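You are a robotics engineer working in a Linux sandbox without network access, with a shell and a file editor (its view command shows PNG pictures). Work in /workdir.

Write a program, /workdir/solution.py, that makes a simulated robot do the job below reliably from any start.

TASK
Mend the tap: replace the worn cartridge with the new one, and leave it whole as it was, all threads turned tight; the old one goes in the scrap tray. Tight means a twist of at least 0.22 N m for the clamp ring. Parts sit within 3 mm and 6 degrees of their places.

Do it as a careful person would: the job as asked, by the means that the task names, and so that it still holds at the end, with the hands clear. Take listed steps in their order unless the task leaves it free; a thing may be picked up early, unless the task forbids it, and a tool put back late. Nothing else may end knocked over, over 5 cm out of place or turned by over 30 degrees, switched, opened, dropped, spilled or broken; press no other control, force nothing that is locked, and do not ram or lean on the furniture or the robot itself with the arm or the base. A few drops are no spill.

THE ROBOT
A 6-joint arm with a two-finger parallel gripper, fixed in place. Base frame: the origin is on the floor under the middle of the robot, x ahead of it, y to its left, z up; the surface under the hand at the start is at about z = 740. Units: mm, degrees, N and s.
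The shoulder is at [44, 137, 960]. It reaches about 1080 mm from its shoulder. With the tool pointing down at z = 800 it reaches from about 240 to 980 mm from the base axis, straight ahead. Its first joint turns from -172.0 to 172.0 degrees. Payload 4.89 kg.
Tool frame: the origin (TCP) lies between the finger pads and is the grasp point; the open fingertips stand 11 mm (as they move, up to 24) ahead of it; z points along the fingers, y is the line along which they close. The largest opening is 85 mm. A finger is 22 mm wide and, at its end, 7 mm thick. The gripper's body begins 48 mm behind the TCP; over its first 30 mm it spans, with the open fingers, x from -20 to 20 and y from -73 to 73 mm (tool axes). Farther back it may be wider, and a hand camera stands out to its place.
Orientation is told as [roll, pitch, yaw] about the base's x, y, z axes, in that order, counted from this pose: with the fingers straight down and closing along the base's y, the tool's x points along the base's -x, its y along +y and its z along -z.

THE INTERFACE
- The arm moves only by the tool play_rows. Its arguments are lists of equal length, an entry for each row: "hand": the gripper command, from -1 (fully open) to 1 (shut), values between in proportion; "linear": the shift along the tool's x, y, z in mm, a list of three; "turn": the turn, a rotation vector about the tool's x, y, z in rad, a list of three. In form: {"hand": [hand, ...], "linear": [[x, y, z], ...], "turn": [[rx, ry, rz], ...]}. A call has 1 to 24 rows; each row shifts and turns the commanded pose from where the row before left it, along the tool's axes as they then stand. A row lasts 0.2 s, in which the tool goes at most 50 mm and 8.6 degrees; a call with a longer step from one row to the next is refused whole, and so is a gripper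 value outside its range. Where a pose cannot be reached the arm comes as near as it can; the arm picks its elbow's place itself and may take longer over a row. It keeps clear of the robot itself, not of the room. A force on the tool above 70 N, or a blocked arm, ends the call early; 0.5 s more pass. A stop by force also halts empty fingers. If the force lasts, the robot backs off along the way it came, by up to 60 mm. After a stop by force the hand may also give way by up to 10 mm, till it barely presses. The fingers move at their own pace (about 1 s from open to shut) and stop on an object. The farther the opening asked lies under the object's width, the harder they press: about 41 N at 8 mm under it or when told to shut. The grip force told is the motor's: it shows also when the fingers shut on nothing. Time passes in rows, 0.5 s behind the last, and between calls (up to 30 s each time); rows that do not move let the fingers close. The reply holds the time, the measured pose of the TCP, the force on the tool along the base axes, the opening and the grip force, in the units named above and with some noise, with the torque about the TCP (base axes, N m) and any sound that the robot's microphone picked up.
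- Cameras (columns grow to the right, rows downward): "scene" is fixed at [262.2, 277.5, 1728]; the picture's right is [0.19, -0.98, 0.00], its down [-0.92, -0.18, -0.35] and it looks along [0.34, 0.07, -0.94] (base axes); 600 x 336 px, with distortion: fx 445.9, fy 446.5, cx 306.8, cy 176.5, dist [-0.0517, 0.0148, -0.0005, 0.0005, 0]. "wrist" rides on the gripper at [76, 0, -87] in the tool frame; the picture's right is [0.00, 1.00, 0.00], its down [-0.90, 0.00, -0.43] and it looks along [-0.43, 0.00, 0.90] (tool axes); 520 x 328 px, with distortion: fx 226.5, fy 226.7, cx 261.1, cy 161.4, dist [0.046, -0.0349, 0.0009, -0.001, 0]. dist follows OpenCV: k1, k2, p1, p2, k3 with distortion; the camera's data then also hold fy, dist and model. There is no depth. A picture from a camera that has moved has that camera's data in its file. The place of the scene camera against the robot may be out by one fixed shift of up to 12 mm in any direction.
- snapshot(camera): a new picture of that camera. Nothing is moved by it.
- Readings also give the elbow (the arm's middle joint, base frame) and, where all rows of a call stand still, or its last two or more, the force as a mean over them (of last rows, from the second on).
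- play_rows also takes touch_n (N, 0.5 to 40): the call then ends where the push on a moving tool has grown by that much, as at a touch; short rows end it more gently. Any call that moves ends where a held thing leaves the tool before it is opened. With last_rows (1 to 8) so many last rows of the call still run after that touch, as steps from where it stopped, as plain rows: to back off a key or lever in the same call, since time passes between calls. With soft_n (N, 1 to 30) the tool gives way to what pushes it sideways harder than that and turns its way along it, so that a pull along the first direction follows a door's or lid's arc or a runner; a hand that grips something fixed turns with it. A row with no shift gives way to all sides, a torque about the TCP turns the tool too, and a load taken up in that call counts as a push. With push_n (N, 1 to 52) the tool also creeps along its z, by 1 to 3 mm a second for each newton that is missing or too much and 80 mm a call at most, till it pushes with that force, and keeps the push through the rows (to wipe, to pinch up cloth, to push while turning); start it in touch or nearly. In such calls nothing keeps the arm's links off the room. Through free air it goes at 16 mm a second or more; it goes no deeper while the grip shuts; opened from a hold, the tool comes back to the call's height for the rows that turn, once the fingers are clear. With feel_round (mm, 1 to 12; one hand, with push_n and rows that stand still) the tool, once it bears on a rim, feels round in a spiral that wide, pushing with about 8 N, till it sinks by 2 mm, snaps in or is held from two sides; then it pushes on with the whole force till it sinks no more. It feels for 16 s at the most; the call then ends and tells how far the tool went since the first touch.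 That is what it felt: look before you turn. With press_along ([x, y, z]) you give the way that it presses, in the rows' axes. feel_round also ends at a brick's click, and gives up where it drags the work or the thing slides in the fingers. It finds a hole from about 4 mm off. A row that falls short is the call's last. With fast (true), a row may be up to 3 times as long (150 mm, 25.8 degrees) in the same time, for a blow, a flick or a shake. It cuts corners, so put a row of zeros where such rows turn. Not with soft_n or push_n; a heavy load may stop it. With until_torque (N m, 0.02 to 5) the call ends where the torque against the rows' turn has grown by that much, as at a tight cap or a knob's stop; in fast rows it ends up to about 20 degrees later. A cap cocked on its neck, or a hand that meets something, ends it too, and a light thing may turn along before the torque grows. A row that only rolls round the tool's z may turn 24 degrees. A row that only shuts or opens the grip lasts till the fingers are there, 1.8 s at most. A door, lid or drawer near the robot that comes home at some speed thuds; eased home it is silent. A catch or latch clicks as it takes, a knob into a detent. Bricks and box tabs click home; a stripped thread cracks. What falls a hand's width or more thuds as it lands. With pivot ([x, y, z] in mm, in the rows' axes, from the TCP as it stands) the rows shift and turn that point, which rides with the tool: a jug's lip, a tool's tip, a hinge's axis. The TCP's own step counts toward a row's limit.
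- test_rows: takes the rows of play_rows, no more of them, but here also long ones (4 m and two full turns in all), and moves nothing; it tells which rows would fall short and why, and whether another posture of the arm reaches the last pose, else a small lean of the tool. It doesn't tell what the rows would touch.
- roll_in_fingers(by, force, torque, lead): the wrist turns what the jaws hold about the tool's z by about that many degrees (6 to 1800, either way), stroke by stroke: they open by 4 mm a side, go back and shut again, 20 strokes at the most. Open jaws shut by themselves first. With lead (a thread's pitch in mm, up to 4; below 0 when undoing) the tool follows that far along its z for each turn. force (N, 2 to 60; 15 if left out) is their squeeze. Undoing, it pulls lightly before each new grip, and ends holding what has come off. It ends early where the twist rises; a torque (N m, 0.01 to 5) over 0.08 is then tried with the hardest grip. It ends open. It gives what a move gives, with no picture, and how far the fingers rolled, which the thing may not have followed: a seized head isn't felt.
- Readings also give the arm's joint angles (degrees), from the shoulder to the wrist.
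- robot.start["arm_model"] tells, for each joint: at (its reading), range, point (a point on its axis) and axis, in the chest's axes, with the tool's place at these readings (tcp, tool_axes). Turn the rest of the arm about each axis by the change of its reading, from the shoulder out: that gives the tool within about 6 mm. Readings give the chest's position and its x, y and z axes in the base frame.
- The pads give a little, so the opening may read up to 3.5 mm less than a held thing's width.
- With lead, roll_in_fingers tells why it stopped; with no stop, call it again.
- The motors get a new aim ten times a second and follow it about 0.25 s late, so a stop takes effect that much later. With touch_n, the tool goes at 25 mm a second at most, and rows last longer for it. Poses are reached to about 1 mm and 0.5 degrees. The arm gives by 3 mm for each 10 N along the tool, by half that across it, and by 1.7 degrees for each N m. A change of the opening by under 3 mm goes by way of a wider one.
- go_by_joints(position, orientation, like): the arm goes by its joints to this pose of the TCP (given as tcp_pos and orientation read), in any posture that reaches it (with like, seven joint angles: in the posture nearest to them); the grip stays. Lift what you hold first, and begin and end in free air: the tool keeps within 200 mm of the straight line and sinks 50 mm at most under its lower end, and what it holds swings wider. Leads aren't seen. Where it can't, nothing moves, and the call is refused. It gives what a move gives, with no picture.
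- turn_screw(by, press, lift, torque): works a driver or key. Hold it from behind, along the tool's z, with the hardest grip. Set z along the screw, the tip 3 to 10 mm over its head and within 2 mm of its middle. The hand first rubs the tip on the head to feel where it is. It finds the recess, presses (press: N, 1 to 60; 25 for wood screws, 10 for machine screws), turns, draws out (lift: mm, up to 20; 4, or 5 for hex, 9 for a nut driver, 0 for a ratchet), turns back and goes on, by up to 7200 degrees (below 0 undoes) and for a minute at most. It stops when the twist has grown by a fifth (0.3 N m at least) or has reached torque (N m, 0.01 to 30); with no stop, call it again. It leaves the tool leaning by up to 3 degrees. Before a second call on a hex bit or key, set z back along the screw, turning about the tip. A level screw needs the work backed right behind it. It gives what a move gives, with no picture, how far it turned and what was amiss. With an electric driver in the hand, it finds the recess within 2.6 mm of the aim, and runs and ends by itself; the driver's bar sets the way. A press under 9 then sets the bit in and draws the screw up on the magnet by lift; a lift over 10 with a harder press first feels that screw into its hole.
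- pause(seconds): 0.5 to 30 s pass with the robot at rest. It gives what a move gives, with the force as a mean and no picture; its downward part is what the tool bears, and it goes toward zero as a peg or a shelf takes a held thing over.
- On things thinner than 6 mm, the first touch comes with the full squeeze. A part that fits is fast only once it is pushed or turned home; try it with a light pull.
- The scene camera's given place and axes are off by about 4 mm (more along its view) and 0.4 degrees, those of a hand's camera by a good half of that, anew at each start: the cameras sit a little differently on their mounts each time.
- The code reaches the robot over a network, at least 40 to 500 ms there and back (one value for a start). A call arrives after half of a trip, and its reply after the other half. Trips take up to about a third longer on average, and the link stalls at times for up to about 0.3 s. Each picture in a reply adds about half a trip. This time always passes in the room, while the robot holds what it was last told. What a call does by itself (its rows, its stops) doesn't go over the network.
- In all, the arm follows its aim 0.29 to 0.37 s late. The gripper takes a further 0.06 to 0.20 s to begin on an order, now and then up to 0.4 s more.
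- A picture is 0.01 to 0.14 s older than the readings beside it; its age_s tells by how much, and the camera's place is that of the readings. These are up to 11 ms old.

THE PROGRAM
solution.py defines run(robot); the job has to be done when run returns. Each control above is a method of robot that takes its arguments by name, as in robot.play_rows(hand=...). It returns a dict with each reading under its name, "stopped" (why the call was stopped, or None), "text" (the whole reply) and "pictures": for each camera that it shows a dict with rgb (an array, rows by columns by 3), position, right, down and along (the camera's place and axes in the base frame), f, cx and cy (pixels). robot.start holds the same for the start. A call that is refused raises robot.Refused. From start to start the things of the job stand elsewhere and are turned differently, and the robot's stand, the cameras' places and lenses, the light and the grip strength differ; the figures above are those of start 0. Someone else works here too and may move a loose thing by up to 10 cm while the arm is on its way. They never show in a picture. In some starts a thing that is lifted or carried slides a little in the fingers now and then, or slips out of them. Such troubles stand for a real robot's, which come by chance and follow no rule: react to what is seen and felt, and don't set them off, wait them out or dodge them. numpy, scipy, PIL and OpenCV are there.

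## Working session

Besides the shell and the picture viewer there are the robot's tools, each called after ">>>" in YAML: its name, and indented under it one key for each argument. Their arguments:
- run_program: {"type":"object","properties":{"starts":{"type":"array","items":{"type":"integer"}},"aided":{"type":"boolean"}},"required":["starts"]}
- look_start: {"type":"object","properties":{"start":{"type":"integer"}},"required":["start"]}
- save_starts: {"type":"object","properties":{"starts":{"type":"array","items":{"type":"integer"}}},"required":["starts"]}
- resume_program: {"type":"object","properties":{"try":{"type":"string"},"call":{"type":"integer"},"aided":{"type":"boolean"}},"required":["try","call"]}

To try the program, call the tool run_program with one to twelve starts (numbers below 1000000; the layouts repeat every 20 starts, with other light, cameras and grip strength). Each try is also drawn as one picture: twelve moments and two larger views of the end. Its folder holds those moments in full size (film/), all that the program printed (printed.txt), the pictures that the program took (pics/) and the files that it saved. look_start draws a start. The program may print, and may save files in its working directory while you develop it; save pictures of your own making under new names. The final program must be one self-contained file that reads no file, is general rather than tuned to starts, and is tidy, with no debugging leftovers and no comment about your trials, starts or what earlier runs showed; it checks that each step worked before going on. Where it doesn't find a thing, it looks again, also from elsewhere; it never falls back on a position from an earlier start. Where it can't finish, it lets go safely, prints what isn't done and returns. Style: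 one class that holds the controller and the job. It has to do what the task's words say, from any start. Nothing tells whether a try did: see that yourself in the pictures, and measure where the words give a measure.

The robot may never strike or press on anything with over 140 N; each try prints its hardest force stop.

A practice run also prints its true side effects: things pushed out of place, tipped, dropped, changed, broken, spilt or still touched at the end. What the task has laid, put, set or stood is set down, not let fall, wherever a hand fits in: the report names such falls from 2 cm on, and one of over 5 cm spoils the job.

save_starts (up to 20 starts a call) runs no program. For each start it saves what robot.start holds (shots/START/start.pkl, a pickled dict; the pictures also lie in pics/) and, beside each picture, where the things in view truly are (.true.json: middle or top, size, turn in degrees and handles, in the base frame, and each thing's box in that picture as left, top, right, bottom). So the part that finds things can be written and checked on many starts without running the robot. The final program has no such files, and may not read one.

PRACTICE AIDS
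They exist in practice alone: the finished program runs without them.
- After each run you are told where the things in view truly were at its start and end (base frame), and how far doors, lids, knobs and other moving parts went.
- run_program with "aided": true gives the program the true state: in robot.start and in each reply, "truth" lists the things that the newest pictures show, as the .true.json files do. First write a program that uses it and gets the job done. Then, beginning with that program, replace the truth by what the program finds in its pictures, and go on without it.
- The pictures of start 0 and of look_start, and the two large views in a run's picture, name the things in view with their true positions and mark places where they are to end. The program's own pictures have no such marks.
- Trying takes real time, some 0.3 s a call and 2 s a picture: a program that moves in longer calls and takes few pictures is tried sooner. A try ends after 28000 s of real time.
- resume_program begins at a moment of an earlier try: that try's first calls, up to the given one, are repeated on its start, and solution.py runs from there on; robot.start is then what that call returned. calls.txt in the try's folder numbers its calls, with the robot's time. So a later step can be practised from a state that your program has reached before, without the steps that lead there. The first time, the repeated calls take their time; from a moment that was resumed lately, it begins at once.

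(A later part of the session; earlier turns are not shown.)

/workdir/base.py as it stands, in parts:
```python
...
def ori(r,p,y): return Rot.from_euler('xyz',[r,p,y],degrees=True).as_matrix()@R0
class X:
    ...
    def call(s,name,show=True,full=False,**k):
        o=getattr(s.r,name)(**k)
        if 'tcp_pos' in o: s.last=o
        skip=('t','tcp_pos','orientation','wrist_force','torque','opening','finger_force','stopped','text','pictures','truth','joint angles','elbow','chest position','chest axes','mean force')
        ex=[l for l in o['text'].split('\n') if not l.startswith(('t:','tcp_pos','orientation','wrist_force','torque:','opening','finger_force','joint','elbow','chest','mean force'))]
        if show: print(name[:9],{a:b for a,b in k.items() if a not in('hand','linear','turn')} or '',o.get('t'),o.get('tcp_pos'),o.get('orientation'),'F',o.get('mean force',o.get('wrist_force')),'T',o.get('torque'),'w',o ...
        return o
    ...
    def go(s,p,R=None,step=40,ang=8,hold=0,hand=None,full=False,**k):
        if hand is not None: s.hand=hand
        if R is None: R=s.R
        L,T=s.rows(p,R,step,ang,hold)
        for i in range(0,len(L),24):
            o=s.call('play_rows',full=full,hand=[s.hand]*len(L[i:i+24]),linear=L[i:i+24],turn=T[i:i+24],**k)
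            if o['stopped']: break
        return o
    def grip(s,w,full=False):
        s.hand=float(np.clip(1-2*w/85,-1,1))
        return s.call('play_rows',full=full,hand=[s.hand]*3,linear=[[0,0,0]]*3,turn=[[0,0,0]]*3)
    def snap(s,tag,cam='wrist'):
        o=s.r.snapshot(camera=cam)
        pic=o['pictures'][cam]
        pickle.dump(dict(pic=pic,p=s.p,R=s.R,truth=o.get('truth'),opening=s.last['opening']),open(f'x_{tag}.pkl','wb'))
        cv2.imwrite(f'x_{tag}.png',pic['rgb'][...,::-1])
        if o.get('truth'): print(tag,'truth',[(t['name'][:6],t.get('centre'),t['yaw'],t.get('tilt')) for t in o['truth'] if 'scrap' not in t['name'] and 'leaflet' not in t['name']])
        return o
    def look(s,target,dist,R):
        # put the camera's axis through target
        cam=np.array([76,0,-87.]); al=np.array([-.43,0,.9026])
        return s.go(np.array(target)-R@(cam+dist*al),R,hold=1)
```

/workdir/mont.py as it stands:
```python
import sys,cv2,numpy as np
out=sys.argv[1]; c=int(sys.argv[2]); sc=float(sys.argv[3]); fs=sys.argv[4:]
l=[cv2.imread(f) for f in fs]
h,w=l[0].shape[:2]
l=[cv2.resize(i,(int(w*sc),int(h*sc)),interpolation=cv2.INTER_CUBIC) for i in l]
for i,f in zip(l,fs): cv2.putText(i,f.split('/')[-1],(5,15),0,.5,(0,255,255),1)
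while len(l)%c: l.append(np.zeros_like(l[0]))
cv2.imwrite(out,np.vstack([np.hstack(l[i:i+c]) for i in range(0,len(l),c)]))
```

>>> resume_program:
  try: "003_start0"
  call: 33
  aided: true

```text
start 0: the program ran to its end; ended at 171 s after 22 calls; force stops 0; side effects: none; picture: runs/004_start0/film.png
truly, at the start (base frame, mm): new cartridge middle [598.0, 253.0, 773.0], turned -26.0 degrees; dome cover middle [580.0, 450.0, 837.0], turned -90.0 degrees; tap lever middle [546.0, 450.0, 874.0], turned -90.0 degrees; mixer scrap top [595.0, 140.0, 744.0], turned -90.0 degrees; scrap tray middle [595.0, 140.0, 755.0], turned -90.0 degrees
truly, at the end (base frame, mm): new cartridge middle [598.0, 253.0, 773.0], turned -26.0 degrees; clamp ring middle [580.0, 450.0, 840.0], turned -90.0 degrees; dome cover middle [580.0, 600.0, 756.0], turned -90.0 degrees; tap lever middle [332.0, 496.0, 753.0], turned -111.0 degrees; worn cartridge middle [580.0, 450.0, 841.0], turned -90.0 degrees; tap leaflet middle [890.0, 431.0, 873.0], turned -85.0 degrees; scrap tray middle [595.0, 140.0, 755.0], turned -90.0 degrees
9] [-0.1, 0.0, 0.0] F [0.14, 0.04, 0.04] T [0.0, -0.04, 0.01] w 85.3 0.1  
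c3 truth [('new ca', [598.0, 253.0, 773.0], -26.0, 0), ('clamp ', [580.0, 450.0, 836.0], -90.0, 0), ('dome c', [580.0, 600.0, 756.0], -90.0, 0), ('tap le', [332.0, 496.0, 753.0], -111.0, 0), ('worn c', [580.0, 450.0, 841.0], -90.0, 0)]
play_rows  67.2 [610.1, 450.1, 907.9] [0.1, 24.8, 0.0] F [0.0, 0.0, 0.3] T [0.03, 0.03, -0.01] w 85.3 0.1  
c4 truth [('new ca', [598.0, 253.0, 773.0], -26.0, 0), ('clamp ', [580.0, 450.0, 836.0], -90.0, 0), ('dome c', [580.0, 600.0, 756.0], -90.0, 0), ('tap le', [332.0, 496.0, 753.0], -111.0, 0), ('worn c', [580.0, 450.0, 841.0], -90.0, 0)]
play_rows  69.1 [579.7, 449.8, 901.0] [0.0, 0.3, 0.0] F [0.5, 0.2, -0.2] T [0.0, -0.02, -0.02] w 85.3 0.2  
c5 truth [('new ca', [598.0, 253.0, 773.0], -26.0, 0), ('clamp ', [580.0, 450.0, 836.0], -90.0, 0), ('dome c', [580.0, 600.0, 756.0], -90.0, 0), ('tap le', [332.0, 496.0, 753.0], -111.0, 0), ('worn c', [580.0, 450.0, 841.0], -90.0, 0)]
play_rows  71.1 [579.8, 449.8, 901.0] [0.0, 0.4, 0.0] F [0.01, -0.3, 0.0] T [0.01, -0.04, 0.01] w 65.2 0.0  
play_rows {'touch_n': 10} 74.2 [580.5, 449.8, 847.6] [0.1, -0.1, 0.0] F [-0.4, 0.0, -0.2] T [0.03, -0.02, 0.01] w 65.2 0.1  
play_rows  76.2 [580.5, 450.0, 847.8] [0.1, -0.1, 0.0] F [-0.05, -0.01, 0.61] T [0.29, 0.05, -0.13] w 48.9 39.5  
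c6 truth [('new ca', [598.0, 253.0, 773.0], -26.0, 0), ('clamp ', [580.0, 450.0, 836.0], -90.0, 0), ('dome c', [580.0, 600.0, 756.0], -90.0, 0), ('tap le', [332.0, 496.0, 753.0], -111.0, 0), ('worn c', [580.0, 450.0, 841.0], -90.0, 0)]
roll_in_f {'by': -360, 'force': 40, 'lead': -1.5} 103.0 [579.7, 450.0, 849.8] [0.2, 0.2, -179.9] F [0.01, 0.01, 0.08] T [0.03, -0.03, 0.03] w 73.3 0.0 ['fingers rolled: -360.0', 'strokes: 3'] ['fingers rolled', 'strokes']
c7 truth [('new ca', [598.0, 253.0, 773.0], -26.0, 0), ('clamp ', [580.0, 450.0, 837.0], -90.0, 0), ('dome c', [580.0, 600.0, 756.0], -90.0, 0), ('tap le', [332.0, 496.0, 753.0], -111.0, 0), ('worn c', [580.0, 450.0, 841.0], -90.0, 0)]
roll_in_f {'by': -720, 'force': 40, 'lead': -1.5} 171.0 [580.1, 449.8, 854.1] [-0.4, -0.8, 179.7] F [0.06, -0.03, 0.11] T [0.04, 0.0, -0.03] w 73.3 0.1 ['fingers rolled: -720.0', 'strokes: 5'] ['fingers rolled', 'strokes']
c8 truth [('new ca', [598.0, 253.0, 773.0], -26.0, 0), ('clamp ', [580.0, 450.0, 840.0], -90.0, 0), ('dome c', [580.0, 600.0, 756.0], -90.0, 0), ('tap le', [332.0, 496.0, 753.0], -111.0, 0), ('worn c', [580.0, 450.0, 841.0], -90.0, 0)]
```

```bash
cd /workdir; d=$(ls -d runs/* | tail -1); cat $d/printed.txt | cut -c1-600; python3 mont.py v/m.png 3 1.2 $d/x_c[1-9].png
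```

```text
play_rows  53.6 [580.4, 450.1, 905.8] [0.0, 0.1, 0.1] F [0.12, -0.18, -0.19] T [-0.01, -0.07, -0.06] w 55.9 40.1  
c1 truth [('new ca', [598.0, 253.0, 773.0], -26.0, 0), ('clamp ', [580.0, 450.0, 836.0], -90.0, 0), ('dome c', [580.0, 450.0, 894.0], -90.0, 0), ('tap le', [332.0, 496.0, 753.0], -111.0, 0)]
play_rows  55.5 [580.6, 599.4, 904.5] [0.0, 0.1, 0.1] F [0.1, -0.4, -0.4] T [-0.02, 0.0, 0.03] w 55.9 39.8  
play_rows  57.3 [580.8, 600.9, 780.4] [0.1, -0.4, -0.4] F [0.4, -0.6, -0.1] T [0.0, -0.03, -0.02] w 55.9 39.6  
play_rows {'touch_n': 4} 59.8 [580.1, 599.9, 767.7] [-0.1, 0.0, 0.0] F [1.1, 1.6, 0.5] T [0.0, 0.0, 0.0] w 55.9 40.0 ["stopped in row 9: the force on the tool changed by as much as was asked; the commanded pose now lies on the row's line, as far along as the tool got"] ['stopped in row 9']
c2 truth [('new ca', [598.0, 253.0, 773.0], -26.0, 0), ('dome c', [580.0, 600.0, 757.0], -90.0, 0), ('tap le', [332.0, 496.0, 753.0], -111.0, 0)]
play_rows  61.8 [580.1, 599.9, 767.7] [0.0, 0.0, 0.0] F [-0.26, -0.01, -0.14] T [0.01, 0.0, -0.01] w 74.9 0.0  
play_rows  63.5 [580.1, 600.6, 900.0] [0.0, 0.0, 0.0] F [1.4, 0.2, -0.1] T [0.0, -0.01, 0.04] w 74.9 0.0  
play_rows  65.1 [580.1, 600.6, 899.9] [-0.1, 0.0, 0.0] F [0.14, 0.04, 0.04] T [0.0, -0.04, 0.01] w 85.3 0.1  
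c3 truth [('new ca', [598.0, 253.0, 773.0], -26.0, 0), ('clamp ', [580.0, 450.0, 836.0], -90.0, 0), ('dome c', [580.0, 600.0, 756.0], -90.0, 0), ('tap le', [332.0, 496.0, 753.0], -111.0, 0), ('worn c', [580.0, 450.0, 841.0], -90.0, 0)]
play_rows  67.2 [610.1, 450.1, 907.9] [0.1, 24.8, 0.0] F [0.0, 0.0, 0.3] T [0.03, 0.03, -0.01] w 85.3 0.1  
c4 truth [('new ca', [598.0, 253.0, 773.0], -26.0, 0), ('clamp ', [580.0, 450.0, 836.0], -90.0, 0), ('dome c', [580.0, 600.0, 756.0], -90.0, 0), ('tap le', [332.0, 496.0, 753.0], -111.0, 0), ('worn c', [580.0, 450.0, 841.0], -90.0, 0)]
play_rows  69.1 [579.7, 449.8, 901.0] [0.0, 0.3, 0.0] F [0.5, 0.2, -0.2] T [0.0, -0.02, -0.02] w 85.3 0.2  
c5 truth [('new ca', [598.0, 253.0, 773.0], -26.0, 0), ('clamp ', [580.0, 450.0, 836.0], -90.0, 0), ('dome c', [580.0, 600.0, 756.0], -90.0, 0), ('tap le', [332.0, 496.0, 753.0], -111.0, 0), ('worn c', [580.0, 450.0, 841.0], -90.0, 0)]
play_rows  71.1 [579.8, 449.8, 901.0] [0.0, 0.4, 0.0] F [0.01, -0.3, 0.0] T [0.01, -0.04, 0.01] w 65.2 0.0  
play_rows {'touch_n': 10} 74.2 [580.5, 449.8, 847.6] [0.1, -0.1, 0.0] F [-0.4, 0.0, -0.2] T [0.03, -0.02, 0.01] w 65.2 0.1  
play_rows  76.2 [580.5, 450.0, 847.8] [0.1, -0.1, 0.0] F [-0.05, -0.01, 0.61] T [0.29, 0.05, -0.13] w 48.9 39.5  
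c6 truth [('new ca', [598.0, 253.0, 773.0], -26.0, 0), ('clamp ', [580.0, 450.0, 836.0], -90.0, 0), ('dome c', [580.0, 600.0, 756.0], -90.0, 0), ('tap le', [332.0, 496.0, 753.0], -111.0, 0), ('worn c', [580.0, 450.0, 841.0], -90.0, 0)]
roll_in_f {'by': -360, 'force': 40, 'lead': -1.5} 103.0 [579.7, 450.0, 849.8] [0.2, 0.2, -179.9] F [0.01, 0.01, 0.08] T [0.03, -0.03, 0.03] w 73.3 0.0 ['fingers rolled: -360.0', 'strokes: 3'] ['fingers rolled', 'strokes']
c7 truth [('new ca', [598.0, 253.0, 773.0], -26.0, 0), ('clamp ', [580.0, 450.0, 837.0], -90.0, 0), ('dome c', [580.0, 600.0, 756.0], -90.0, 0), ('tap le', [332.0, 496.0, 753.0], -111.0, 0), ('worn c', [580.0, 450.0, 841.0], -90.0, 0)]
roll_in_f {'by': -720, 'force': 40, 'lead': -1.5} 171.0 [580.1, 449.8, 854.1] [-0.4, -0.8, 179.7] F [0.06, -0.03, 0.11] T [0.04, 0.0, -0.03] w 73.3 0.1 ['fingers rolled: -720.0', 'strokes: 5'] ['fingers rolled', 'strokes']
c8 truth [('new ca', [598.0, 253.0, 773.0], -26.0, 0), ('clamp ', [580.0, 450.0, 840.0], -90.0, 0), ('dome c', [580.0, 600.0, 756.0], -90.0, 0), ('tap le', [332.0, 496.0, 753.0], -111.0, 0), ('worn c', [580.0, 450.0, 841.0], -90.0, 0)]
```

View /workdir/v/m.png

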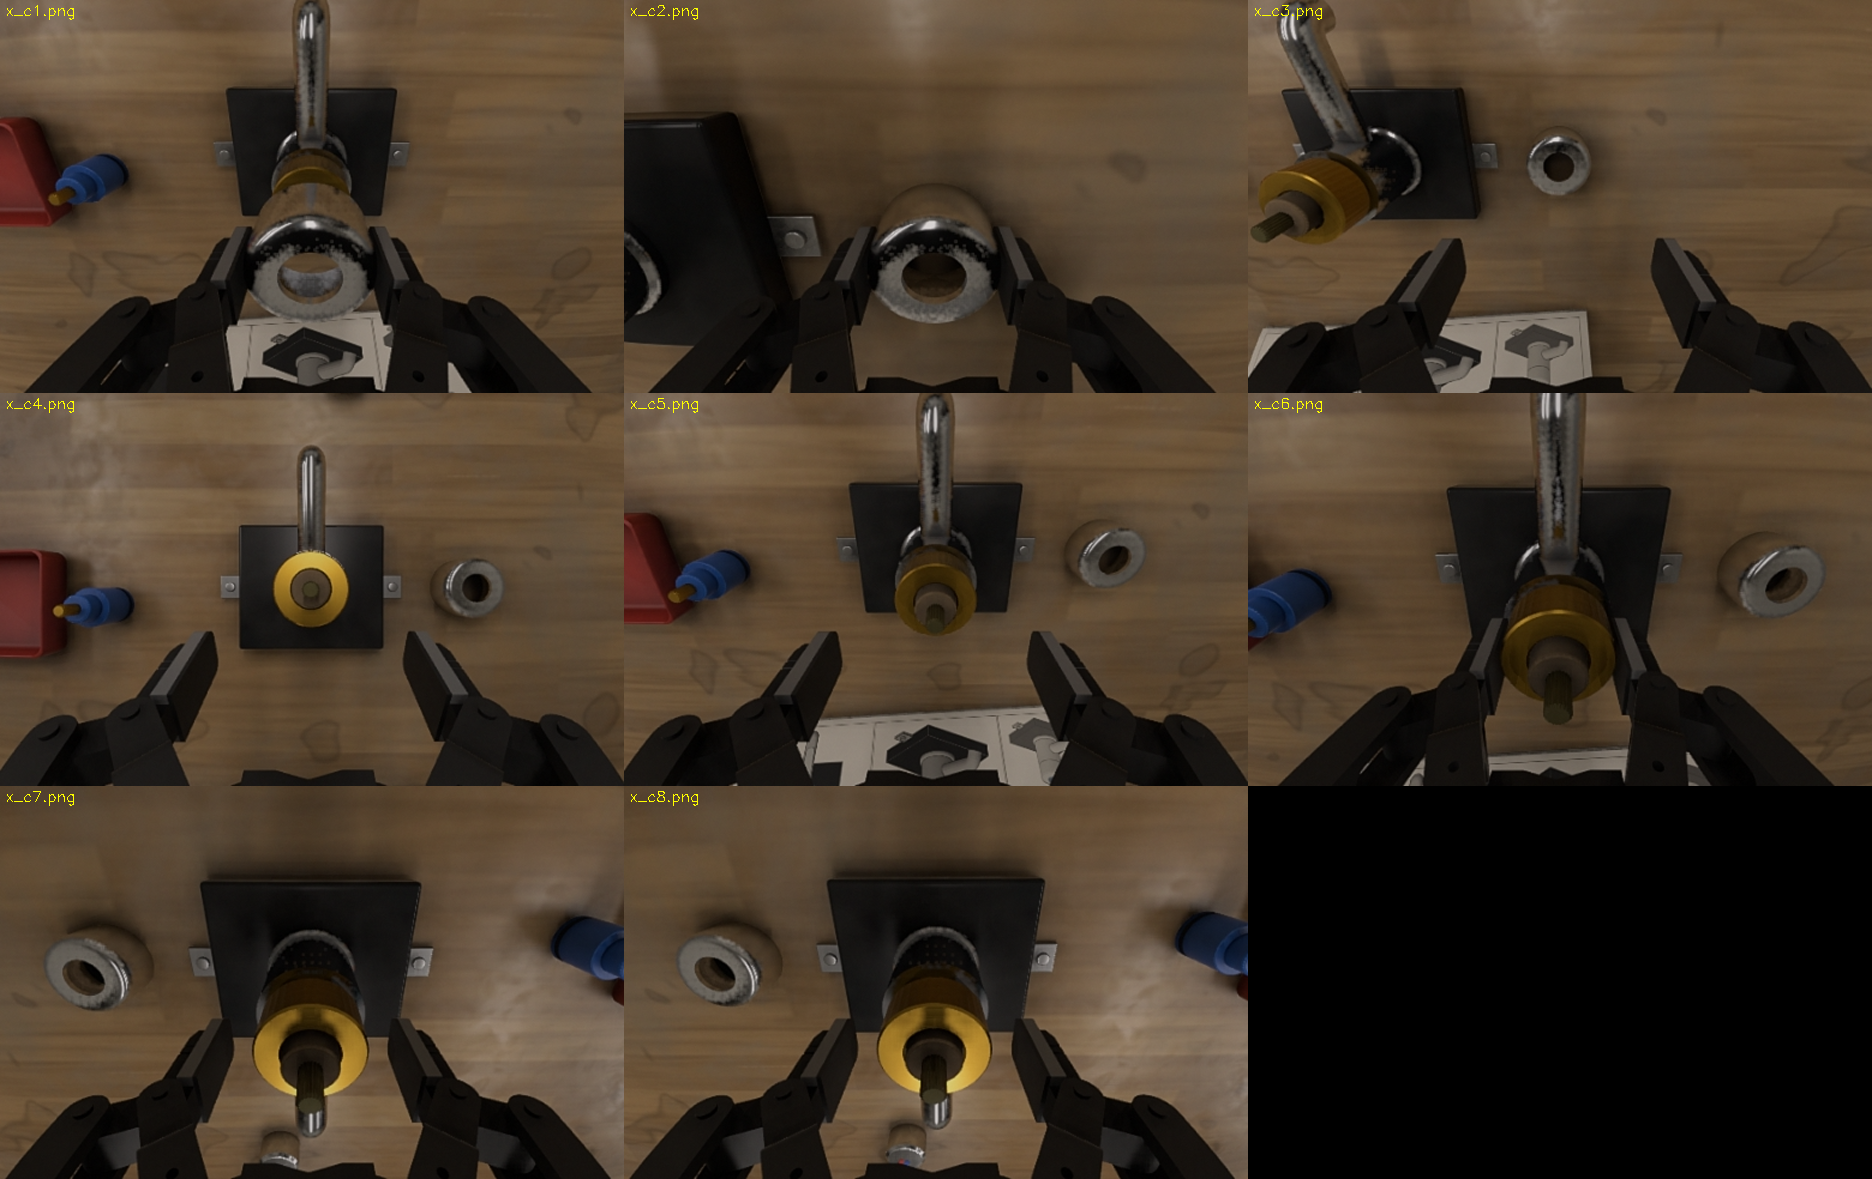

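```bash
cd /workdir; tail -3 runs/004_start0/calls.txt; sed -i "s/,\[a for a in o if a not in skip and not a.startswith('joints')\] or '')/)/" base.py
cat > e4.py <<'E'
def run(robot):
    x=X(robot); D=ori(0,0,0); x.hand=1.
    for i in range(6):
        o=x.call('roll_in_fingers',by=-720,force=40,lead=-1.5); x.snap(f'd{i}')
        if o['opening']<55: break
    print(o.keys())
    x.go(x.p+[0,0,3],hold=3)
    x.go(x.p+[0,0,10],step=3,hold=3);x.snap('d6')
    x.go(x.p+[0,0,35],step=10,hold=3);x.snap('d7')
E
cat base.py e4.py > solution.py
```

```text
53 103.1 s snapshot
54 171.0 s roll_in_fingers
55 171.1 s snapshot
```

>>> resume_program:
  try: "004_start0"
  call: 55
  aided: true

```text
start 0: the program ran to its end; ended at 198 s after 7 calls; force stops 0; side effects: mixer ring is still touched; picture: runs/005_start0/film.png
truly, at the start (base frame, mm): new cartridge middle [598.0, 253.0, 773.0], turned -26.0 degrees; dome cover middle [580.0, 450.0, 837.0], turned -90.0 degrees; tap lever middle [546.0, 450.0, 874.0], turned -90.0 degrees; mixer scrap top [595.0, 140.0, 744.0], turned -90.0 degrees; scrap tray middle [595.0, 140.0, 755.0], turned -90.0 degrees
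truly, at the end (base frame, mm): new cartridge middle [598.0, 253.0, 773.0], turned -26.0 degrees; clamp ring middle [580.0, 450.0, 894.0], turned 91.0 degrees; dome cover middle [580.0, 600.0, 756.0], turned -90.0 degrees; tap lever middle [332.0, 496.0, 753.0], turned -111.0 degrees; worn cartridge middle [580.0, 450.0, 841.0], turned -90.0 degrees; mixer scrap top [595.0, 140.0, 744.0], turned -90.0 degrees; tap leaflet middle [890.0, 431.0, 873.0], turned -85.0 degrees; scrap tray middle [595.0, 140.0, 755.0], turned -90.0 degrees
roll_in_f {'by': -720, 'force': 40, 'lead': -1.5} 191.0 [580.0, 449.8, 858.6] [0.1, 0.1, -179.5] F [-0.2, -1.8, -2.3] T [0.02, -0.04, -0.02] w 49.0 39.5 ['fingers rolled: -180.0', 'strokes: 2', 'stopped: it has come off its thread and is still held']
d0 truth [('new ca', [598.0, 253.0, 773.0], -26.0, 0), ('clamp ', [580.0, 450.0, 846.0], 91.0, 0), ('dome c', [580.0, 600.0, 756.0], -90.0, 0), ('tap le', [332.0, 496.0, 753.0], -111.0, 0), ('worn c', [580.0, 450.0, 841.0], -90.0, 0)]
dict_keys(['stopped', 'text', 't', 'tcp_pos', 'orientation', 'wrist_force', 'torque', 'opening', 'finger_force', 'joint angles', 'elbow', 'chest position', 'chest axes', 'fingers rolled', 'strokes', 'truth', 'pictures'])
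play_rows  193.2 [579.8, 449.7, 861.8] [0.1, 0.1, -179.5] F [0.16, -0.09, -0.69] T [0.0, 0.03, -0.01] w 49.0 39.7 
play_rows  195.4 [579.8, 449.7, 872.1] [0.1, 0.1, -179.5] F [0.07, -0.24, -0.48] T [-0.02, 0.0, -0.04] w 49.0 39.4 
d6 truth [('new ca', [598.0, 253.0, 773.0], -26.0, 0), ('clamp ', [580.0, 450.0, 859.0], 91.0, 0), ('dome c', [580.0, 600.0, 756.0], -90.0, 0), ('tap le', [332.0, 496.0, 753.0], -111.0, 0), ('worn c', [580.0, 450.0, 841.0], -90.0, 0)]
play_rows  197.7 [580.0, 449.7, 907.0] [0.1, 0.1, -179.5] F [-0.27, -0.05, -0.99] T [-0.01, 0.01, 0.03] w 49.0 39.1 
d7 truth [('new ca', [598.0, 253.0, 773.0], -26.0, 0), ('clamp ', [580.0, 450.0, 894.0], 91.0, 0), ('dome c', [580.0, 600.0, 756.0], -90.0, 0), ('tap le', [332.0, 496.0, 753.0], -111.0, 0), ('worn c', [580.0, 450.0, 841.0], -90.0, 0)]
```

```bash
cd /workdir; d=$(ls -d runs/* | tail -1); echo $d; python3 mont.py v/m.png 3 1.2 $d/x_d[0-9].png
```

```text
runs/005_start0
```

View /workdir/v/m.png

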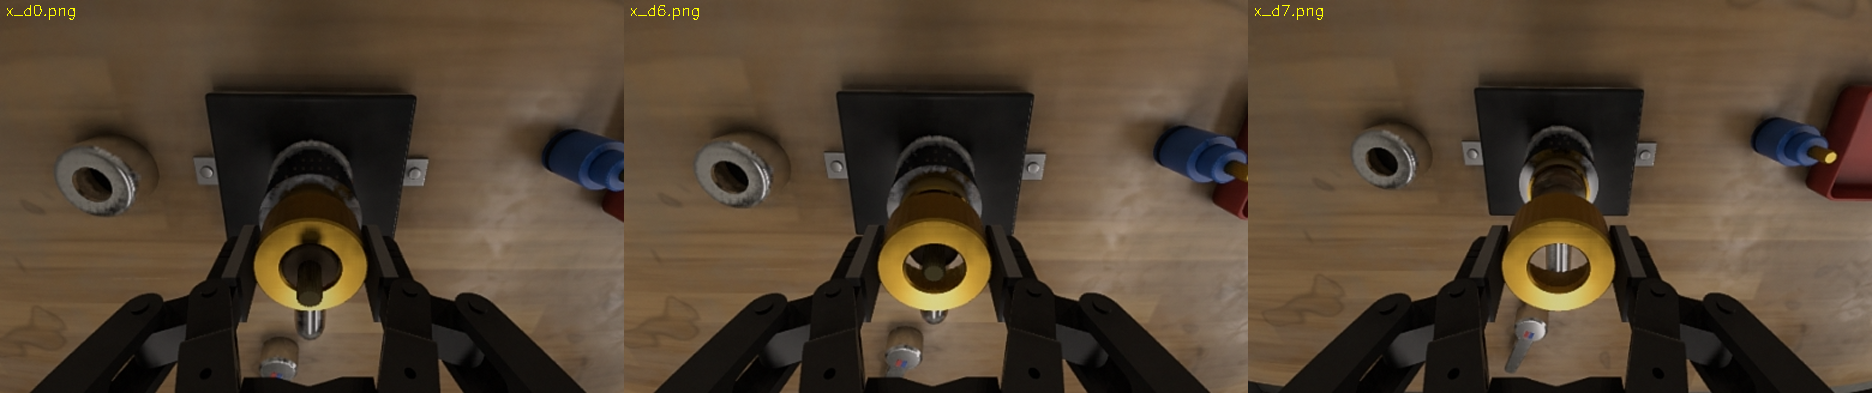

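```bash
cd /workdir; tail -1 runs/005_start0/calls.txt
cat > e5.py <<'E'
def run(robot):
    x=X(robot); D=ori(0,0,0); x.hand=1.
    x.go([480,570,905],ori(0,0,-90),hold=1)
    x.go([480,570,905],D,hold=1)
    x.go([480,570,775],D,hold=1)
    x.go([480,570,750],D,step=2,touch_n=4); x.snap('e0')
    x.grip(70)
    x.go([480,570,900],D,hold=1)
    x.go([580,450,910],D,hold=1); x.snap('e1')
    x.look([580,450,850],200,ori(0,-35,0)); x.snap('e2')
    x.go([580,450,910],D,hold=1)
    x.grip(45)
    x.go([580,450,866],D,step=20,hold=1,touch_n=10)
    x.grip(0); x.snap('e3')
    for i in range(4):
        x.go([580,450,869+4*i],D,step=1,hold=3)
    x.go([580,450,905],D,step=10,hold=3); x.snap('e4')
    x.go([595,140,905],D,hold=1)
    x.go([595,140,815],D,hold=1)
    x.go([595,140,780],D,step=2,touch_n=4); x.snap('e5')
    x.grip(45)
    x.go([595,140,910],D,hold=1); x.grip(85)
    x.go([580,450,910],D,hold=1); x.snap('e6')
    x.look([580,450,830],140,ori(0,25,0)); x.snap('e7')
    x.look([580,450,830],170,ori(0,-35,0)); x.snap('e8')
    x.go([580,450,910],D,hold=1)
E
cat base.py e5.py > solution.py
```

```text
62 197.8 s snapshot
```

>>> resume_program:
  try: "005_start0"
  call: 62
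  aided: true

```text
start 0: the program ran to its end; ended at 446 s after 99 calls; force stops 0; side effects: none; picture: runs/006_start0/film.png
truly, at the start (base frame, mm): new cartridge middle [598.0, 253.0, 773.0], turned -26.0 degrees; dome cover middle [580.0, 450.0, 837.0], turned -90.0 degrees; tap lever middle [546.0, 450.0, 874.0], turned -90.0 degrees; mixer scrap top [595.0, 140.0, 744.0], turned -90.0 degrees; scrap tray middle [595.0, 140.0, 755.0], turned -90.0 degrees
truly, at the end (base frame, mm): new cartridge middle [598.0, 253.0, 773.0], turned -26.0 degrees; clamp ring middle [470.0, 580.0, 752.0], turned 138.0 degrees; dome cover middle [580.0, 600.0, 756.0], turned -90.0 degrees; tap lever middle [332.0, 496.0, 753.0], turned -111.0 degrees; worn cartridge middle [580.0, 450.0, 841.0], turned -90.0 degrees; mixer scrap top [595.0, 140.0, 744.0], turned -90.0 degrees
); short by 3.0 mm and 2.0 degrees)']
play_rows {'touch_n': 4} 434.7 [227.1, 323.5, 1035.6] [67.2, -55.5, -107.2] F [0.7, 0.5, 0.6] T [-0.02, -0.03, 0.0] w 0.2 32.1 ['out of reach, approached as far as the arm can: row 4 (row 4: joint 6 at its end (1 is at the shoulder); short by 3.0 mm and 2.0 degrees)']
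play_rows {'touch_n': 4} 436.3 [226.1, 318.0, 1037.4] [67.6, -55.9, -107.1] F [-0.1, 0.5, 0.9] T [0.01, 0.01, -0.02] w 0.2 31.2 ['out of reach, approached as far as the arm can: row 4 (row 4: joint 6 at its end (1 is at the shoulder); short by 3.0 mm and 1.0 degrees)']
e5 truth [('dome c', [580.0, 600.0, 756.0], -90.0, 0), ('tap le', [332.0, 496.0, 753.0], -111.0, 0)]
play_rows  438.7 [226.1, 318.0, 1037.4] [67.6, -55.9, -107.1] F [0.18, -0.1, 0.24] T [-0.01, 0.0, 0.03] w 45.1 0.1 
play_rows  439.7 [226.1, 317.2, 1036.1] [67.6, -55.9, -107.1] F [0.1, -0.1, 0.3] T [-0.01, 0.04, -0.01] w 45.1 0.1 ['out of reach, approached as far as the arm can: row 1 (row 1: joint 6 at its end (1 is at the shoulder); short by 32.0 mm and 8.0 degrees)']
play_rows  441.6 [226.1, 317.1, 1036.1] [68.1, -55.8, -107.5] F [-0.06, 0.11, -0.16] T [-0.02, 0.0, 0.02] w 84.6 0.1 
play_rows  442.6 [227.9, 318.5, 1035.5] [68.1, -55.8, -107.5] F [-0.9, -0.5, -0.4] T [0.01, 0.0, 0.01] w 84.6 0.0 ['out of reach, approached as far as the arm can: row 1 (row 1: joint 6 at its end (1 is at the shoulder); short by 29.0 mm and 8.0 degrees)']
e6 truth [('dome c', [580.0, 600.0, 756.0], -90.0, 0), ('tap le', [332.0, 496.0, 753.0], -111.0, 0)]
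play_rows  443.7 [228.5, 319.6, 1034.5] [68.1, -55.8, -107.5] F [0.2, -0.6, -0.4] T [0.02, 0.03, 0.0] w 84.6 0.0 ['out of reach, approached as far as the arm can: row 1 (row 1: joint 6 at its end (1 is at the shoulder); short by 27.0 mm and 8.0 degrees)']
e7 truth [('dome c', [580.0, 600.0, 756.0], -90.0, 0), ('tap le', [332.0, 496.0, 753.0], -111.0, 0)]
play_rows  444.9 [229.8, 320.9, 1033.7] [68.5, -56.1, -107.4] F [-0.8, -0.3, 0.6] T [0.03, 0.03, -0.04] w 84.6 0.0 ['out of reach, approached as far as the arm can: row 1 (row 1: joint 6 at its end (1 is at the shoulder); short by 35.0 mm and 7.0 degrees)']
e8 truth [('dome c', [580.0, 600.0, 756.0], -90.0, 0), ('tap le', [332.0, 496.0, 753.0], -111.0, 0)]
play_rows  446.0 [231.3, 321.8, 1032.8] [68.4, -56.1, -107.5] F [0.2, 0.7, 0.5] T [-0.03, 0.02, 0.02] w 84.6 0.1 ['out of reach, approached as far as the arm can: row 1 (row 1: joint 6 at its end (1 is at the shoulder); short by 28.0 mm and 8.0 degrees)']
```

```bash
cd /workdir; d=$(ls -d runs/* | tail -1); echo $d; grep -v truth $d/printed.txt | cut -c1-220; python3 mont.py v/m.png 3 1.2 $d/x_e[0-9].png
```

```text
runs/006_start0
play_rows  199.4 [545.6, 491.1, 906.3] [0.3, 0.1, -150.4] F [-0.2, -1.8, -2.2] T [0.02, -0.04, -0.02] w 48.8 40.1 ['out of reach, approached as far as the arm can: row 5 (row 5: joint 6 at its end (1 is at the shoulder);
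play_rows  200.4 [545.3, 492.0, 906.3] [0.3, 0.0, -150.4] F [0.4, 0.0, -0.8] T [0.0, -0.02, 0.0] w 48.8 39.5 ['out of reach, approached as far as the arm can: row 1 (row 1: joint 6 at its end (1 is at the shoulder); shor
play_rows  201.4 [544.3, 492.8, 905.7] [0.6, -0.1, -150.0] F [0.0, -0.2, -1.0] T [0.02, -0.02, 0.01] w 48.8 39.7 ['out of reach, approached as far as the arm can: row 1 (row 1: joint 6 at its end (1 is at the shoulder); 
play_rows {'touch_n': 4} 206.9 [520.1, 529.7, 884.5] [5.3, -0.5, -144.6] F [-0.5, 0.4, -0.7] T [0.04, 0.05, 0.0] w 48.8 39.8 
play_rows {'touch_n': 4} 212.5 [501.8, 563.0, 863.4] [10.3, -2.7, -140.0] F [-0.7, 0.0, -1.8] T [-0.01, 0.01, 0.03] w 48.8 39.1 
play_rows {'touch_n': 4} 218.1 [490.3, 589.7, 842.7] [15.0, -6.3, -136.3] F [0.2, 1.4, -0.6] T [0.0, 0.0, -0.01] w 48.8 40.3 
play_rows {'touch_n': 4} 223.0 [482.5, 604.5, 827.5] [18.8, -10.0, -134.3] F [0.1, -0.1, -2.0] T [0.01, 0.01, -0.01] w 48.8 39.8 
play_rows  225.0 [482.7, 604.5, 827.8] [19.0, -10.2, -134.0] F [0.19, -0.05, -0.02] T [0.0, -0.01, -0.03] w 70.0 0.0 
play_rows  226.0 [481.6, 604.0, 828.0] [19.0, -10.2, -134.0] F [-0.7, 0.6, 0.8] T [0.0, 0.02, 0.01] w 70.0 0.0 ['out of reach, approached as far as the arm can: row 1 (row 1: joint 6 at its end (1 is at the shoulder); sh
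play_rows  226.9 [481.6, 604.0, 828.0] [19.0, -10.2, -134.0] F [1.0, -0.4, 0.6] T [-0.02, 0.01, 0.01] w 70.0 0.1 ['out of reach, approached as far as the arm can: row 1 (row 1: joint 6 at its end (1 is at the shoulder); 
play_rows  228.1 [481.6, 604.2, 829.0] [19.5, -10.4, -134.1] F [0.1, -1.0, 0.3] T [0.01, 0.01, -0.04] w 70.0 0.0 ['out of reach, approached as far as the arm can: row 1 (row 1: joint 6 at its end (1 is at the shoulder); 
play_rows  229.2 [480.6, 603.8, 829.0] [19.5, -10.5, -133.6] F [0.4, 0.5, -0.3] T [-0.03, 0.04, 0.0] w 70.0 0.0 ['out of reach, approached as far as the arm can: row 1 (row 1: joint 6 at its end (1 is at the shoulder); s
play_rows  231.2 [480.6, 603.9, 829.0] [19.5, -10.5, -133.6] F [0.0, 0.05, -0.03] T [-0.02, -0.01, 0.02] w 45.2 0.1 
play_rows {'touch_n': 10} 232.2 [480.6, 603.9, 829.0] [19.5, -10.5, -133.6] F [1.0, -0.7, -0.3] T [-0.02, 0.0, 0.0] w 45.2 0.1 ['out of reach, approached as far as the arm can: row 1 (row 1: joint 6 at its end (1 is at t
play_rows  234.3 [480.6, 603.9, 829.0] [19.5, -10.5, -133.6] F [0.05, -0.02, 0.19] T [0.0, -0.06, -0.05] w 0.2 31.4 
play_rows  236.1 [479.4, 603.8, 829.0] [19.9, -10.7, -133.6] F [0.3, -0.1, 0.5] T [0.04, 0.0, -0.03] w 0.2 32.3 ['out of reach, approached as far as the arm can: row 3 (row 3: joint 6 at its end (1 is at the shoulder); s
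play_rows  237.4 [478.4, 604.0, 830.1] [20.6, -10.6, -133.3] F [0.1, 0.5, -1.3] T [-0.01, -0.02, 0.01] w 0.2 31.9 ['out of reach, approached as far as the arm can: row 3 (row 3: joint 6 at its end (1 is at the shoulder);
play_rows  238.8 [476.5, 603.4, 829.8] [21.0, -10.9, -133.3] F [0.4, -0.5, 0.0] T [-0.02, 0.03, -0.01] w 0.2 31.5 ['out of reach, approached as far as the arm can: row 3 (row 3: joint 6 at its end (1 is at the shoulder);
play_rows  244.4 [455.8, 600.7, 834.9] [23.5, -12.7, -131.3] F [0.4, -0.6, -0.7] T [0.01, 0.04, 0.01] w 0.2 31.4 
play_rows  250.0 [431.4, 598.5, 839.3] [25.9, -14.5, -128.8] F [0.7, 0.3, 0.9] T [0.02, -0.01, 0.0] w 0.2 31.5 
play_rows  255.5 [404.1, 599.4, 843.0] [28.0, -17.0, -126.3] F [0.6, 0.1, 0.3] T [0.01, -0.03, -0.04] w 0.2 32.0 
play_rows  261.1 [375.2, 601.3, 845.3] [29.8, -19.9, -123.5] F [-0.1, -0.9, 0.6] T [0.02, -0.01, -0.02] w 0.2 31.7 
play_rows  266.6 [349.6, 606.0, 846.1] [31.3, -22.6, -121.1] F [-0.13, 0.34, 0.02] T [0.0, 0.03, 0.01] w 0.2 31.6 
play_rows  268.4 [350.4, 604.9, 846.0] [31.7, -22.9, -121.3] F [0.2, -0.2, -0.4] T [0.0, 0.02, 0.0] w 0.2 32.1 ['out of reach, approached as far as the arm can: row 5 (row 5: joint 6 at its end (1 is at the shoulder); sh
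play_rows  270.0 [350.5, 603.9, 846.6] [31.9, -22.7, -121.0] F [0.3, -0.4, -0.1] T [-0.05, -0.01, 0.01] w 0.2 31.7 ['out of reach, approached as far as the arm can: row 4 (row 4: joint 6 at its end (1 is at the shoulder)
play_rows  271.5 [350.3, 602.4, 847.6] [32.3, -23.1, -121.2] F [-0.3, -0.1, -0.3] T [-0.01, 0.0, 0.0] w 0.2 31.8 ['out of reach, approached as far as the arm can: row 4 (row 4: joint 6 at its end (1 is at the shoulder); 
play_rows  276.3 [346.5, 593.6, 851.6] [34.1, -24.0, -120.5] F [0.4, 0.3, -1.1] T [0.01, 0.0, 0.0] w 0.2 31.6 ['out of reach, approached as far as the arm can: row 20 (row 20: joint 6 at its end (1 is at the shoulder); s
play_rows  278.6 [344.7, 591.1, 853.8] [34.4, -24.4, -120.1] F [0.4, 0.7, -0.8] T [0.02, 0.01, -0.01] w 0.2 32.0 ['out of reach, approached as far as the arm can: row 8 (row 8: joint 6 at its end (1 is at the shoulder); 
play_rows  284.2 [334.8, 578.7, 860.0] [36.7, -26.0, -119.1] F [-1.0, 0.3, -0.2] T [-0.02, -0.02, 0.04] w 0.2 32.5 
play_rows  289.8 [321.6, 568.4, 867.1] [38.0, -27.5, -118.3] F [-0.6, -0.8, -0.2] T [0.03, 0.01, 0.0] w 0.2 31.9 
play_rows  295.3 [305.5, 556.3, 873.7] [39.8, -29.5, -117.1] F [0.7, 0.3, 0.3] T [-0.03, 0.0, 0.02] w 0.2 32.1 
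play_rows  301.1 [287.6, 544.7, 881.4] [41.1, -31.7, -115.2] F [0.3, -0.6, 0.6] T [-0.01, -0.05, -0.01] w 0.2 31.4 
play_rows  306.6 [267.0, 533.6, 888.9] [42.5, -33.8, -113.6] F [-1.0, -0.6, -0.7] T [-0.01, 0.01, -0.02] w 0.2 31.8 
play_rows  312.2 [246.2, 523.5, 894.5] [43.3, -36.3, -111.7] F [0.6, 0.6, -0.1] T [0.03, 0.04, -0.02] w 0.2 32.1 
play_rows  316.7 [229.6, 517.2, 898.2] [43.8, -37.7, -110.1] F [0.3, 0.05, -0.13] T [-0.02, 0.03, 0.03] w 0.2 32.3 
play_rows  318.3 [230.4, 517.2, 898.2] [43.8, -37.8, -110.1] F [0.4, -0.7, -0.4] T [-0.02, -0.03, 0.01] w 0.2 32.1 ['out of reach, approached as far as the arm can: row 4 (row 4: joint 6 at its end (1 is at the shoulder)
play_rows  320.2 [233.1, 516.9, 898.2] [44.2, -38.2, -110.3] F [-0.3, -1.2, 1.0] T [0.05, -0.01, -0.02] w 0.2 31.9 ['out of reach, approached as far as the arm can: row 5 (row 5: joint 6 at its end (1 is at the shoulder)
play_rows  321.9 [234.6, 515.5, 899.2] [44.7, -37.9, -110.1] F [0.6, -0.8, 1.2] T [-0.01, 0.0, -0.01] w 0.2 31.7 ['out of reach, approached as far as the arm can: row 5 (row 5: joint 6 at its end (1 is at the shoulder); 
play_rows  323.7 [235.6, 514.5, 899.4] [45.0, -38.3, -110.3] F [0.2, -0.7, -0.3] T [-0.02, 0.0, 0.01] w 0.2 31.4 ['out of reach, approached as far as the arm can: row 5 (row 5: joint 6 at its end (1 is at the shoulder); 
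play_rows  326.5 [238.0, 511.4, 901.2] [45.6, -38.5, -110.3] F [-0.5, -0.2, 0.1] T [0.01, 0.03, 0.01] w 0.2 32.1 ['out of reach, approached as far as the arm can: row 10 (row 10: joint 6 at its end (1 is at the shoulder)
play_rows  329.2 [239.4, 507.8, 904.4] [46.7, -38.9, -110.1] F [0.0, 0.6, 0.0] T [0.02, 0.0, 0.0] w 0.2 31.8 ['out of reach, approached as far as the arm can: row 10 (row 10: joint 6 at its end (1 is at the shoulder); sh
play_rows  333.0 [242.0, 500.9, 908.5] [47.6, -39.5, -110.2] F [-1.0, -0.6, 1.1] T [0.0, -0.03, 0.0] w 0.2 32.2 ['out of reach, approached as far as the arm can: row 15 (row 15: joint 6 at its end (1 is at the shoulder);
play_rows  335.0 [242.0, 498.3, 911.0] [48.2, -39.6, -110.2] F [-0.1, 1.1, 0.1] T [0.01, -0.05, -0.01] w 0.2 31.8 ['out of reach, approached as far as the arm can: row 6 (row 6: joint 6 at its end (1 is at the shoulder);
play_rows  337.9 [241.6, 492.2, 914.8] [48.5, -40.0, -110.0] F [-0.6, -0.1, -0.6] T [0.02, 0.0, -0.01] w 0.2 31.4 ['out of reach, approached as far as the arm can: row 11 (row 11: joint 6 at its end (1 is at the shoulder
play_rows  339.9 [240.9, 489.2, 917.0] [49.4, -40.2, -110.0] F [-0.5, 0.9, 0.0] T [-0.03, -0.02, 0.02] w 0.2 32.1 ['out of reach, approached as far as the arm can: row 6 (row 6: joint 6 at its end (1 is at the shoulder);
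play_rows  345.5 [235.7, 474.3, 928.4] [50.4, -41.5, -109.1] F [0.0, -0.1, -0.8] T [-0.01, 0.0, 0.01] w 0.2 31.3 
play_rows  351.1 [228.4, 461.2, 939.6] [52.0, -42.5, -108.6] F [0.0, -0.4, 0.2] T [0.0, 0.01, 0.01] w 0.2 31.5 
play_rows  356.7 [219.1, 446.6, 952.2] [52.4, -44.1, -107.4] F [0.9, -0.2, -0.5] T [0.0, -0.01, -0.03] w 0.2 31.6 
play_rows  362.2 [208.2, 432.8, 964.7] [53.7, -45.8, -106.7] F [0.3, -0.5, 0.1] T [0.0, -0.03, 0.04] w 0.2 31.9 
play_rows  367.9 [196.2, 419.2, 976.1] [54.1, -47.3, -105.4] F [0.03, -0.09, -0.13] T [0.0, 0.04, 0.0] w 0.2 31.9 
play_rows  369.1 [196.2, 419.2, 976.1] [54.1, -47.3, -105.4] F [0.05, 0.17, -0.17] T [0.02, 0.01, 0.02] w 0.2 32.1 
play_rows  370.2 [197.3, 419.4, 976.1] [54.1, -47.3, -105.4] F [0.0, -0.2, -0.2] T [0.04, -0.04, 0.01] w 0.2 31.4 ['out of reach, approached as far as the arm can: row 2 (row 2: joint 6 at its end (1 is at the shoulder);
play_rows  372.3 [198.6, 419.8, 974.8] [54.7, -47.1, -105.4] F [0.5, 0.2, 0.3] T [0.01, 0.0, -0.03] w 0.2 31.7 ['out of reach, approached as far as the arm can: row 6 (row 6: joint 6 at its end (1 is at the shoulder); sh
play_rows  374.2 [201.3, 420.3, 973.9] [55.1, -47.5, -105.6] F [-0.5, -0.2, 0.3] T [0.02, -0.01, 0.02] w 0.2 31.9 ['out of reach, approached as far as the arm can: row 6 (row 6: joint 6 at its end (1 is at the shoulder);
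play_rows  376.3 [204.2, 419.5, 974.0] [55.7, -47.3, -105.6] F [-0.1, -0.2, -0.6] T [-0.02, 0.02, 0.02] w 0.2 32.0 ['out of reach, approached as far as the arm can: row 6 (row 6: joint 6 at its end (1 is at the shoulder)
play_rows  378.3 [206.4, 419.2, 974.1] [56.1, -47.8, -105.9] F [-0.7, 0.7, -0.8] T [0.01, -0.01, -0.01] w 0.2 31.6 ['out of reach, approached as far as the arm can: row 6 (row 6: joint 6 at its end (1 is at the shoulder)
play_rows  380.3 [209.3, 418.7, 975.0] [56.4, -48.2, -105.6] F [0.3, -0.1, 0.1] T [-0.02, 0.01, 0.04] w 0.2 31.8 ['out of reach, approached as far as the arm can: row 6 (row 6: joint 6 at its end (1 is at the shoulder); 
play_rows  382.2 [210.6, 417.1, 975.9] [57.1, -48.0, -106.1] F [1.2, 0.7, 0.7] T [0.03, 0.0, -0.01] w 0.2 32.0 ['out of reach, approached as far as the arm can: row 6 (row 6: joint 6 at its end (1 is at the shoulder); sh
play_rows  384.2 [212.5, 416.6, 976.7] [57.4, -48.4, -106.4] F [-0.2, 0.7, 0.5] T [0.01, -0.01, -0.04] w 0.2 31.9 ['out of reach, approached as far as the arm can: row 6 (row 6: joint 6 at its end (1 is at the shoulder);
play_rows  386.1 [215.3, 414.8, 978.7] [57.4, -48.4, -105.9] F [-0.4, 0.4, 0.0] T [0.0, -0.01, 0.02] w 0.2 32.2 ['out of reach, approached as far as the arm can: row 6 (row 6: joint 6 at its end (1 is at the shoulder); s
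play_rows  388.1 [217.2, 412.4, 981.1] [58.4, -48.6, -106.6] F [-0.2, -0.4, -0.5] T [0.0, 0.02, 0.02] w 0.2 32.2 ['out of reach, approached as far as the arm can: row 6 (row 6: joint 6 at its end (1 is at the shoulder); 
play_rows  390.1 [217.3, 410.4, 984.0] [58.6, -49.0, -106.4] F [0.0, -0.2, 0.1] T [-0.01, 0.01, 0.01] w 0.2 32.1 ['out of reach, approached as far as the arm can: row 6 (row 6: joint 6 at its end (1 is at the shoulder); 
play_rows  392.0 [218.6, 407.5, 986.9] [58.6, -49.0, -106.4] F [-0.3, -0.4, 0.2] T [0.0, -0.02, -0.02] w 0.2 31.3 ['out of reach, approached as far as the arm can: row 6 (row 6: joint 6 at its end (1 is at the shoulder);
play_rows  397.6 [219.3, 396.8, 999.0] [60.4, -50.0, -106.7] F [0.0, 0.8, 0.1] T [0.01, 0.01, -0.01] w 0.2 31.3 ['out of reach, approached as far as the arm can: row 24 (row 24: joint 6 at its end (1 is at the shoulder);
play_rows  403.2 [219.5, 385.8, 1012.1] [61.4, -51.4, -106.5] F [-0.2, 0.1, 0.8] T [0.04, -0.04, 0.01] w 0.2 31.3 
play_rows  405.3 [218.5, 383.2, 1017.0] [61.4, -51.4, -106.0] F [0.5, -0.1, -0.6] T [-0.03, 0.02, -0.01] w 0.2 31.8 ['out of reach, approached as far as the arm can: row 7 (row 7: joint 6 at its end (1 is at the shoulder
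play_rows  411.1 [214.3, 371.7, 1031.4] [62.5, -52.7, -105.9] F [0.5, 0.5, 0.1] T [-0.01, 0.01, -0.06] w 0.2 32.4 
play_rows  415.0 [211.1, 365.1, 1039.6] [63.0, -53.4, -105.5] F [-0.04, -0.1, 0.13] T [-0.04, 0.01, -0.03] w 0.2 32.6 
play_rows  416.0 [211.2, 365.1, 1039.6] [63.0, -53.4, -105.5] F [0.2, -0.1, 1.3] T [-0.02, 0.01, 0.01] w 0.2 32.5 ['out of reach, approached as far as the arm can: row 1 (row 1: joint 6 at its end (1 is at the shoulder);
play_rows  416.9 [211.6, 364.2, 1040.7] [63.0, -53.4, -105.5] F [0.0, 0.7, 0.0] T [0.0, 0.03, 0.05] w 0.2 31.9 ['out of reach, approached as far as the arm can: row 1 (row 1: joint 6 at its end (1 is at the shoulder); sh
play_rows  418.1 [212.6, 363.4, 1040.7] [63.0, -53.4, -105.5] F [0.2, 1.0, 0.3] T [0.03, 0.02, 0.03] w 0.2 31.8 ['out of reach, approached as far as the arm can: row 1 (row 1: joint 6 at its end (1 is at the shoulder); s
play_rows  419.1 [213.7, 362.9, 1039.7] [63.4, -53.8, -105.9] F [-0.8, 0.3, 0.6] T [0.01, 0.0, 0.02] w 0.2 31.5 ['out of reach, approached as far as the arm can: row 1 (row 1: joint 6 at its end (1 is at the shoulder); s
play_rows {'touch_n': 4} 420.6 [216.1, 360.2, 1037.4] [64.2, -53.6, -106.0] F [1.0, -1.0, 0.9] T [-0.01, 0.0, 0.01] w 0.2 31.8 ['out of reach, approached as far as the arm can: row 4 (row 4: joint 6 at its end (1 is at t
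play_rows {'touch_n': 4} 422.2 [218.3, 357.4, 1034.4] [64.6, -54.1, -106.3] F [-0.1, 0.4, -0.5] T [0.0, -0.01, -0.02] w 0.2 31.8 ['out of reach, approached as far as the arm can: row 4 (row 4: joint 6 at its end (1 is at
play_rows {'touch_n': 4} 423.8 [220.8, 354.5, 1032.8] [64.6, -54.0, -106.3] F [0.2, -0.6, 0.3] T [0.03, -0.01, -0.02] w 0.2 31.8 ['out of reach, approached as far as the arm can: row 4 (row 4: joint 6 at its end (1 is at
play_rows {'touch_n': 4} 425.3 [222.7, 350.9, 1031.4] [65.4, -54.2, -106.6] F [0.4, 0.1, 0.0] T [0.0, -0.02, -0.01] w 0.2 31.5 ['out of reach, approached as far as the arm can: row 4 (row 4: joint 6 at its end (1 is at t
play_rows {'touch_n': 4} 426.9 [224.2, 347.5, 1031.1] [65.4, -54.2, -106.6] F [-0.9, -0.9, -0.3] T [0.03, -0.01, -0.03] w 0.2 31.4 ['out of reach, approached as far as the arm can: row 4 (row 4: joint 6 at its end (1 is 
play_rows {'touch_n': 4} 428.5 [226.6, 342.8, 1030.8] [66.3, -54.6, -107.0] F [0.8, -0.1, -0.2] T [0.03, 0.0, -0.05] w 0.2 32.1 ['out of reach, approached as far as the arm can: row 4 (row 4: joint 6 at its end (1 is at 
play_rows {'touch_n': 4} 430.0 [227.6, 338.1, 1031.5] [66.7, -55.0, -107.4] F [-0.8, -0.1, 0.4] T [0.02, 0.01, 0.03] w 0.2 31.3 ['out of reach, approached as far as the arm can: row 4 (row 4: joint 6 at its end (1 is at 
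play_rows {'touch_n': 4} 431.6 [227.4, 333.4, 1032.7] [66.7, -55.0, -107.4] F [0.2, -0.7, -0.4] T [0.0, 0.02, 0.04] w 0.2 32.1 ['out of reach, approached as far as the arm can: row 4 (row 4: joint 6 at its end (1 is at t
play_rows {'touch_n': 4} 433.2 [228.3, 328.6, 1033.9] [67.2, -55.5, -107.2] F [0.2, 0.7, -0.9] T [-0.04, -0.02, 0.01] w 0.2 31.6 ['out of reach, approached as far as the arm can: row 4 (row 4: joint 6 at its end (1 is at
play_rows {'touch_n': 4} 434.7 [227.1, 323.5, 1035.6] [67.2, -55.5, -107.2] F [0.7, 0.5, 0.6] T [-0.02, -0.03, 0.0] w 0.2 32.1 ['out of reach, approached as far as the arm can: row 4 (row 4: joint 6 at its end (1 is at t
play_rows {'touch_n': 4} 436.3 [226.1, 318.0, 1037.4] [67.6, -55.9, -107.1] F [-0.1, 0.5, 0.9] T [0.01, 0.01, -0.02] w 0.2 31.2 ['out of reach, approached as far as the arm can: row 4 (row 4: joint 6 at its end (1 is at 
play_rows  438.7 [226.1, 318.0, 1037.4] [67.6, -55.9, -107.1] F [0.18, -0.1, 0.24] T [-0.01, 0.0, 0.03] w 45.1 0.1 
play_rows  439.7 [226.1, 317.2, 1036.1] [67.6, -55.9, -107.1] F [0.1, -0.1, 0.3] T [-0.01, 0.04, -0.01] w 45.1 0.1 ['out of reach, approached as far as the arm can: row 1 (row 1: joint 6 at its end (1 is at the shoulder)
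play_rows  441.6 [226.1, 317.1, 1036.1] [68.1, -55.8, -107.5] F [-0.06, 0.11, -0.16] T [-0.02, 0.0, 0.02] w 84.6 0.1 
play_rows  442.6 [227.9, 318.5, 1035.5] [68.1, -55.8, -107.5] F [-0.9, -0.5, -0.4] T [0.01, 0.0, 0.01] w 84.6 0.0 ['out of reach, approached as far as the arm can: row 1 (row 1: joint 6 at its end (1 is at the shoulder);
play_rows  443.7 [228.5, 319.6, 1034.5] [68.1, -55.8, -107.5] F [0.2, -0.6, -0.4] T [0.02, 0.03, 0.0] w 84.6 0.0 ['out of reach, approached as far as the arm can: row 1 (row 1: joint 6 at its end (1 is at the shoulder); 
play_rows  444.9 [229.8, 320.9, 1033.7] [68.5, -56.1, -107.4] F [-0.8, -0.3, 0.6] T [0.03, 0.03, -0.04] w 84.6 0.0 ['out of reach, approached as far as the arm can: row 1 (row 1: joint 6 at its end (1 is at the shoulder)
play_rows  446.0 [231.3, 321.8, 1032.8] [68.4, -56.1, -107.5] F [0.2, 0.7, 0.5] T [-0.03, 0.02, 0.02] w 84.6 0.1 ['out of reach, approached as far as the arm can: row 1 (row 1: joint 6 at its end (1 is at the shoulder); 
```

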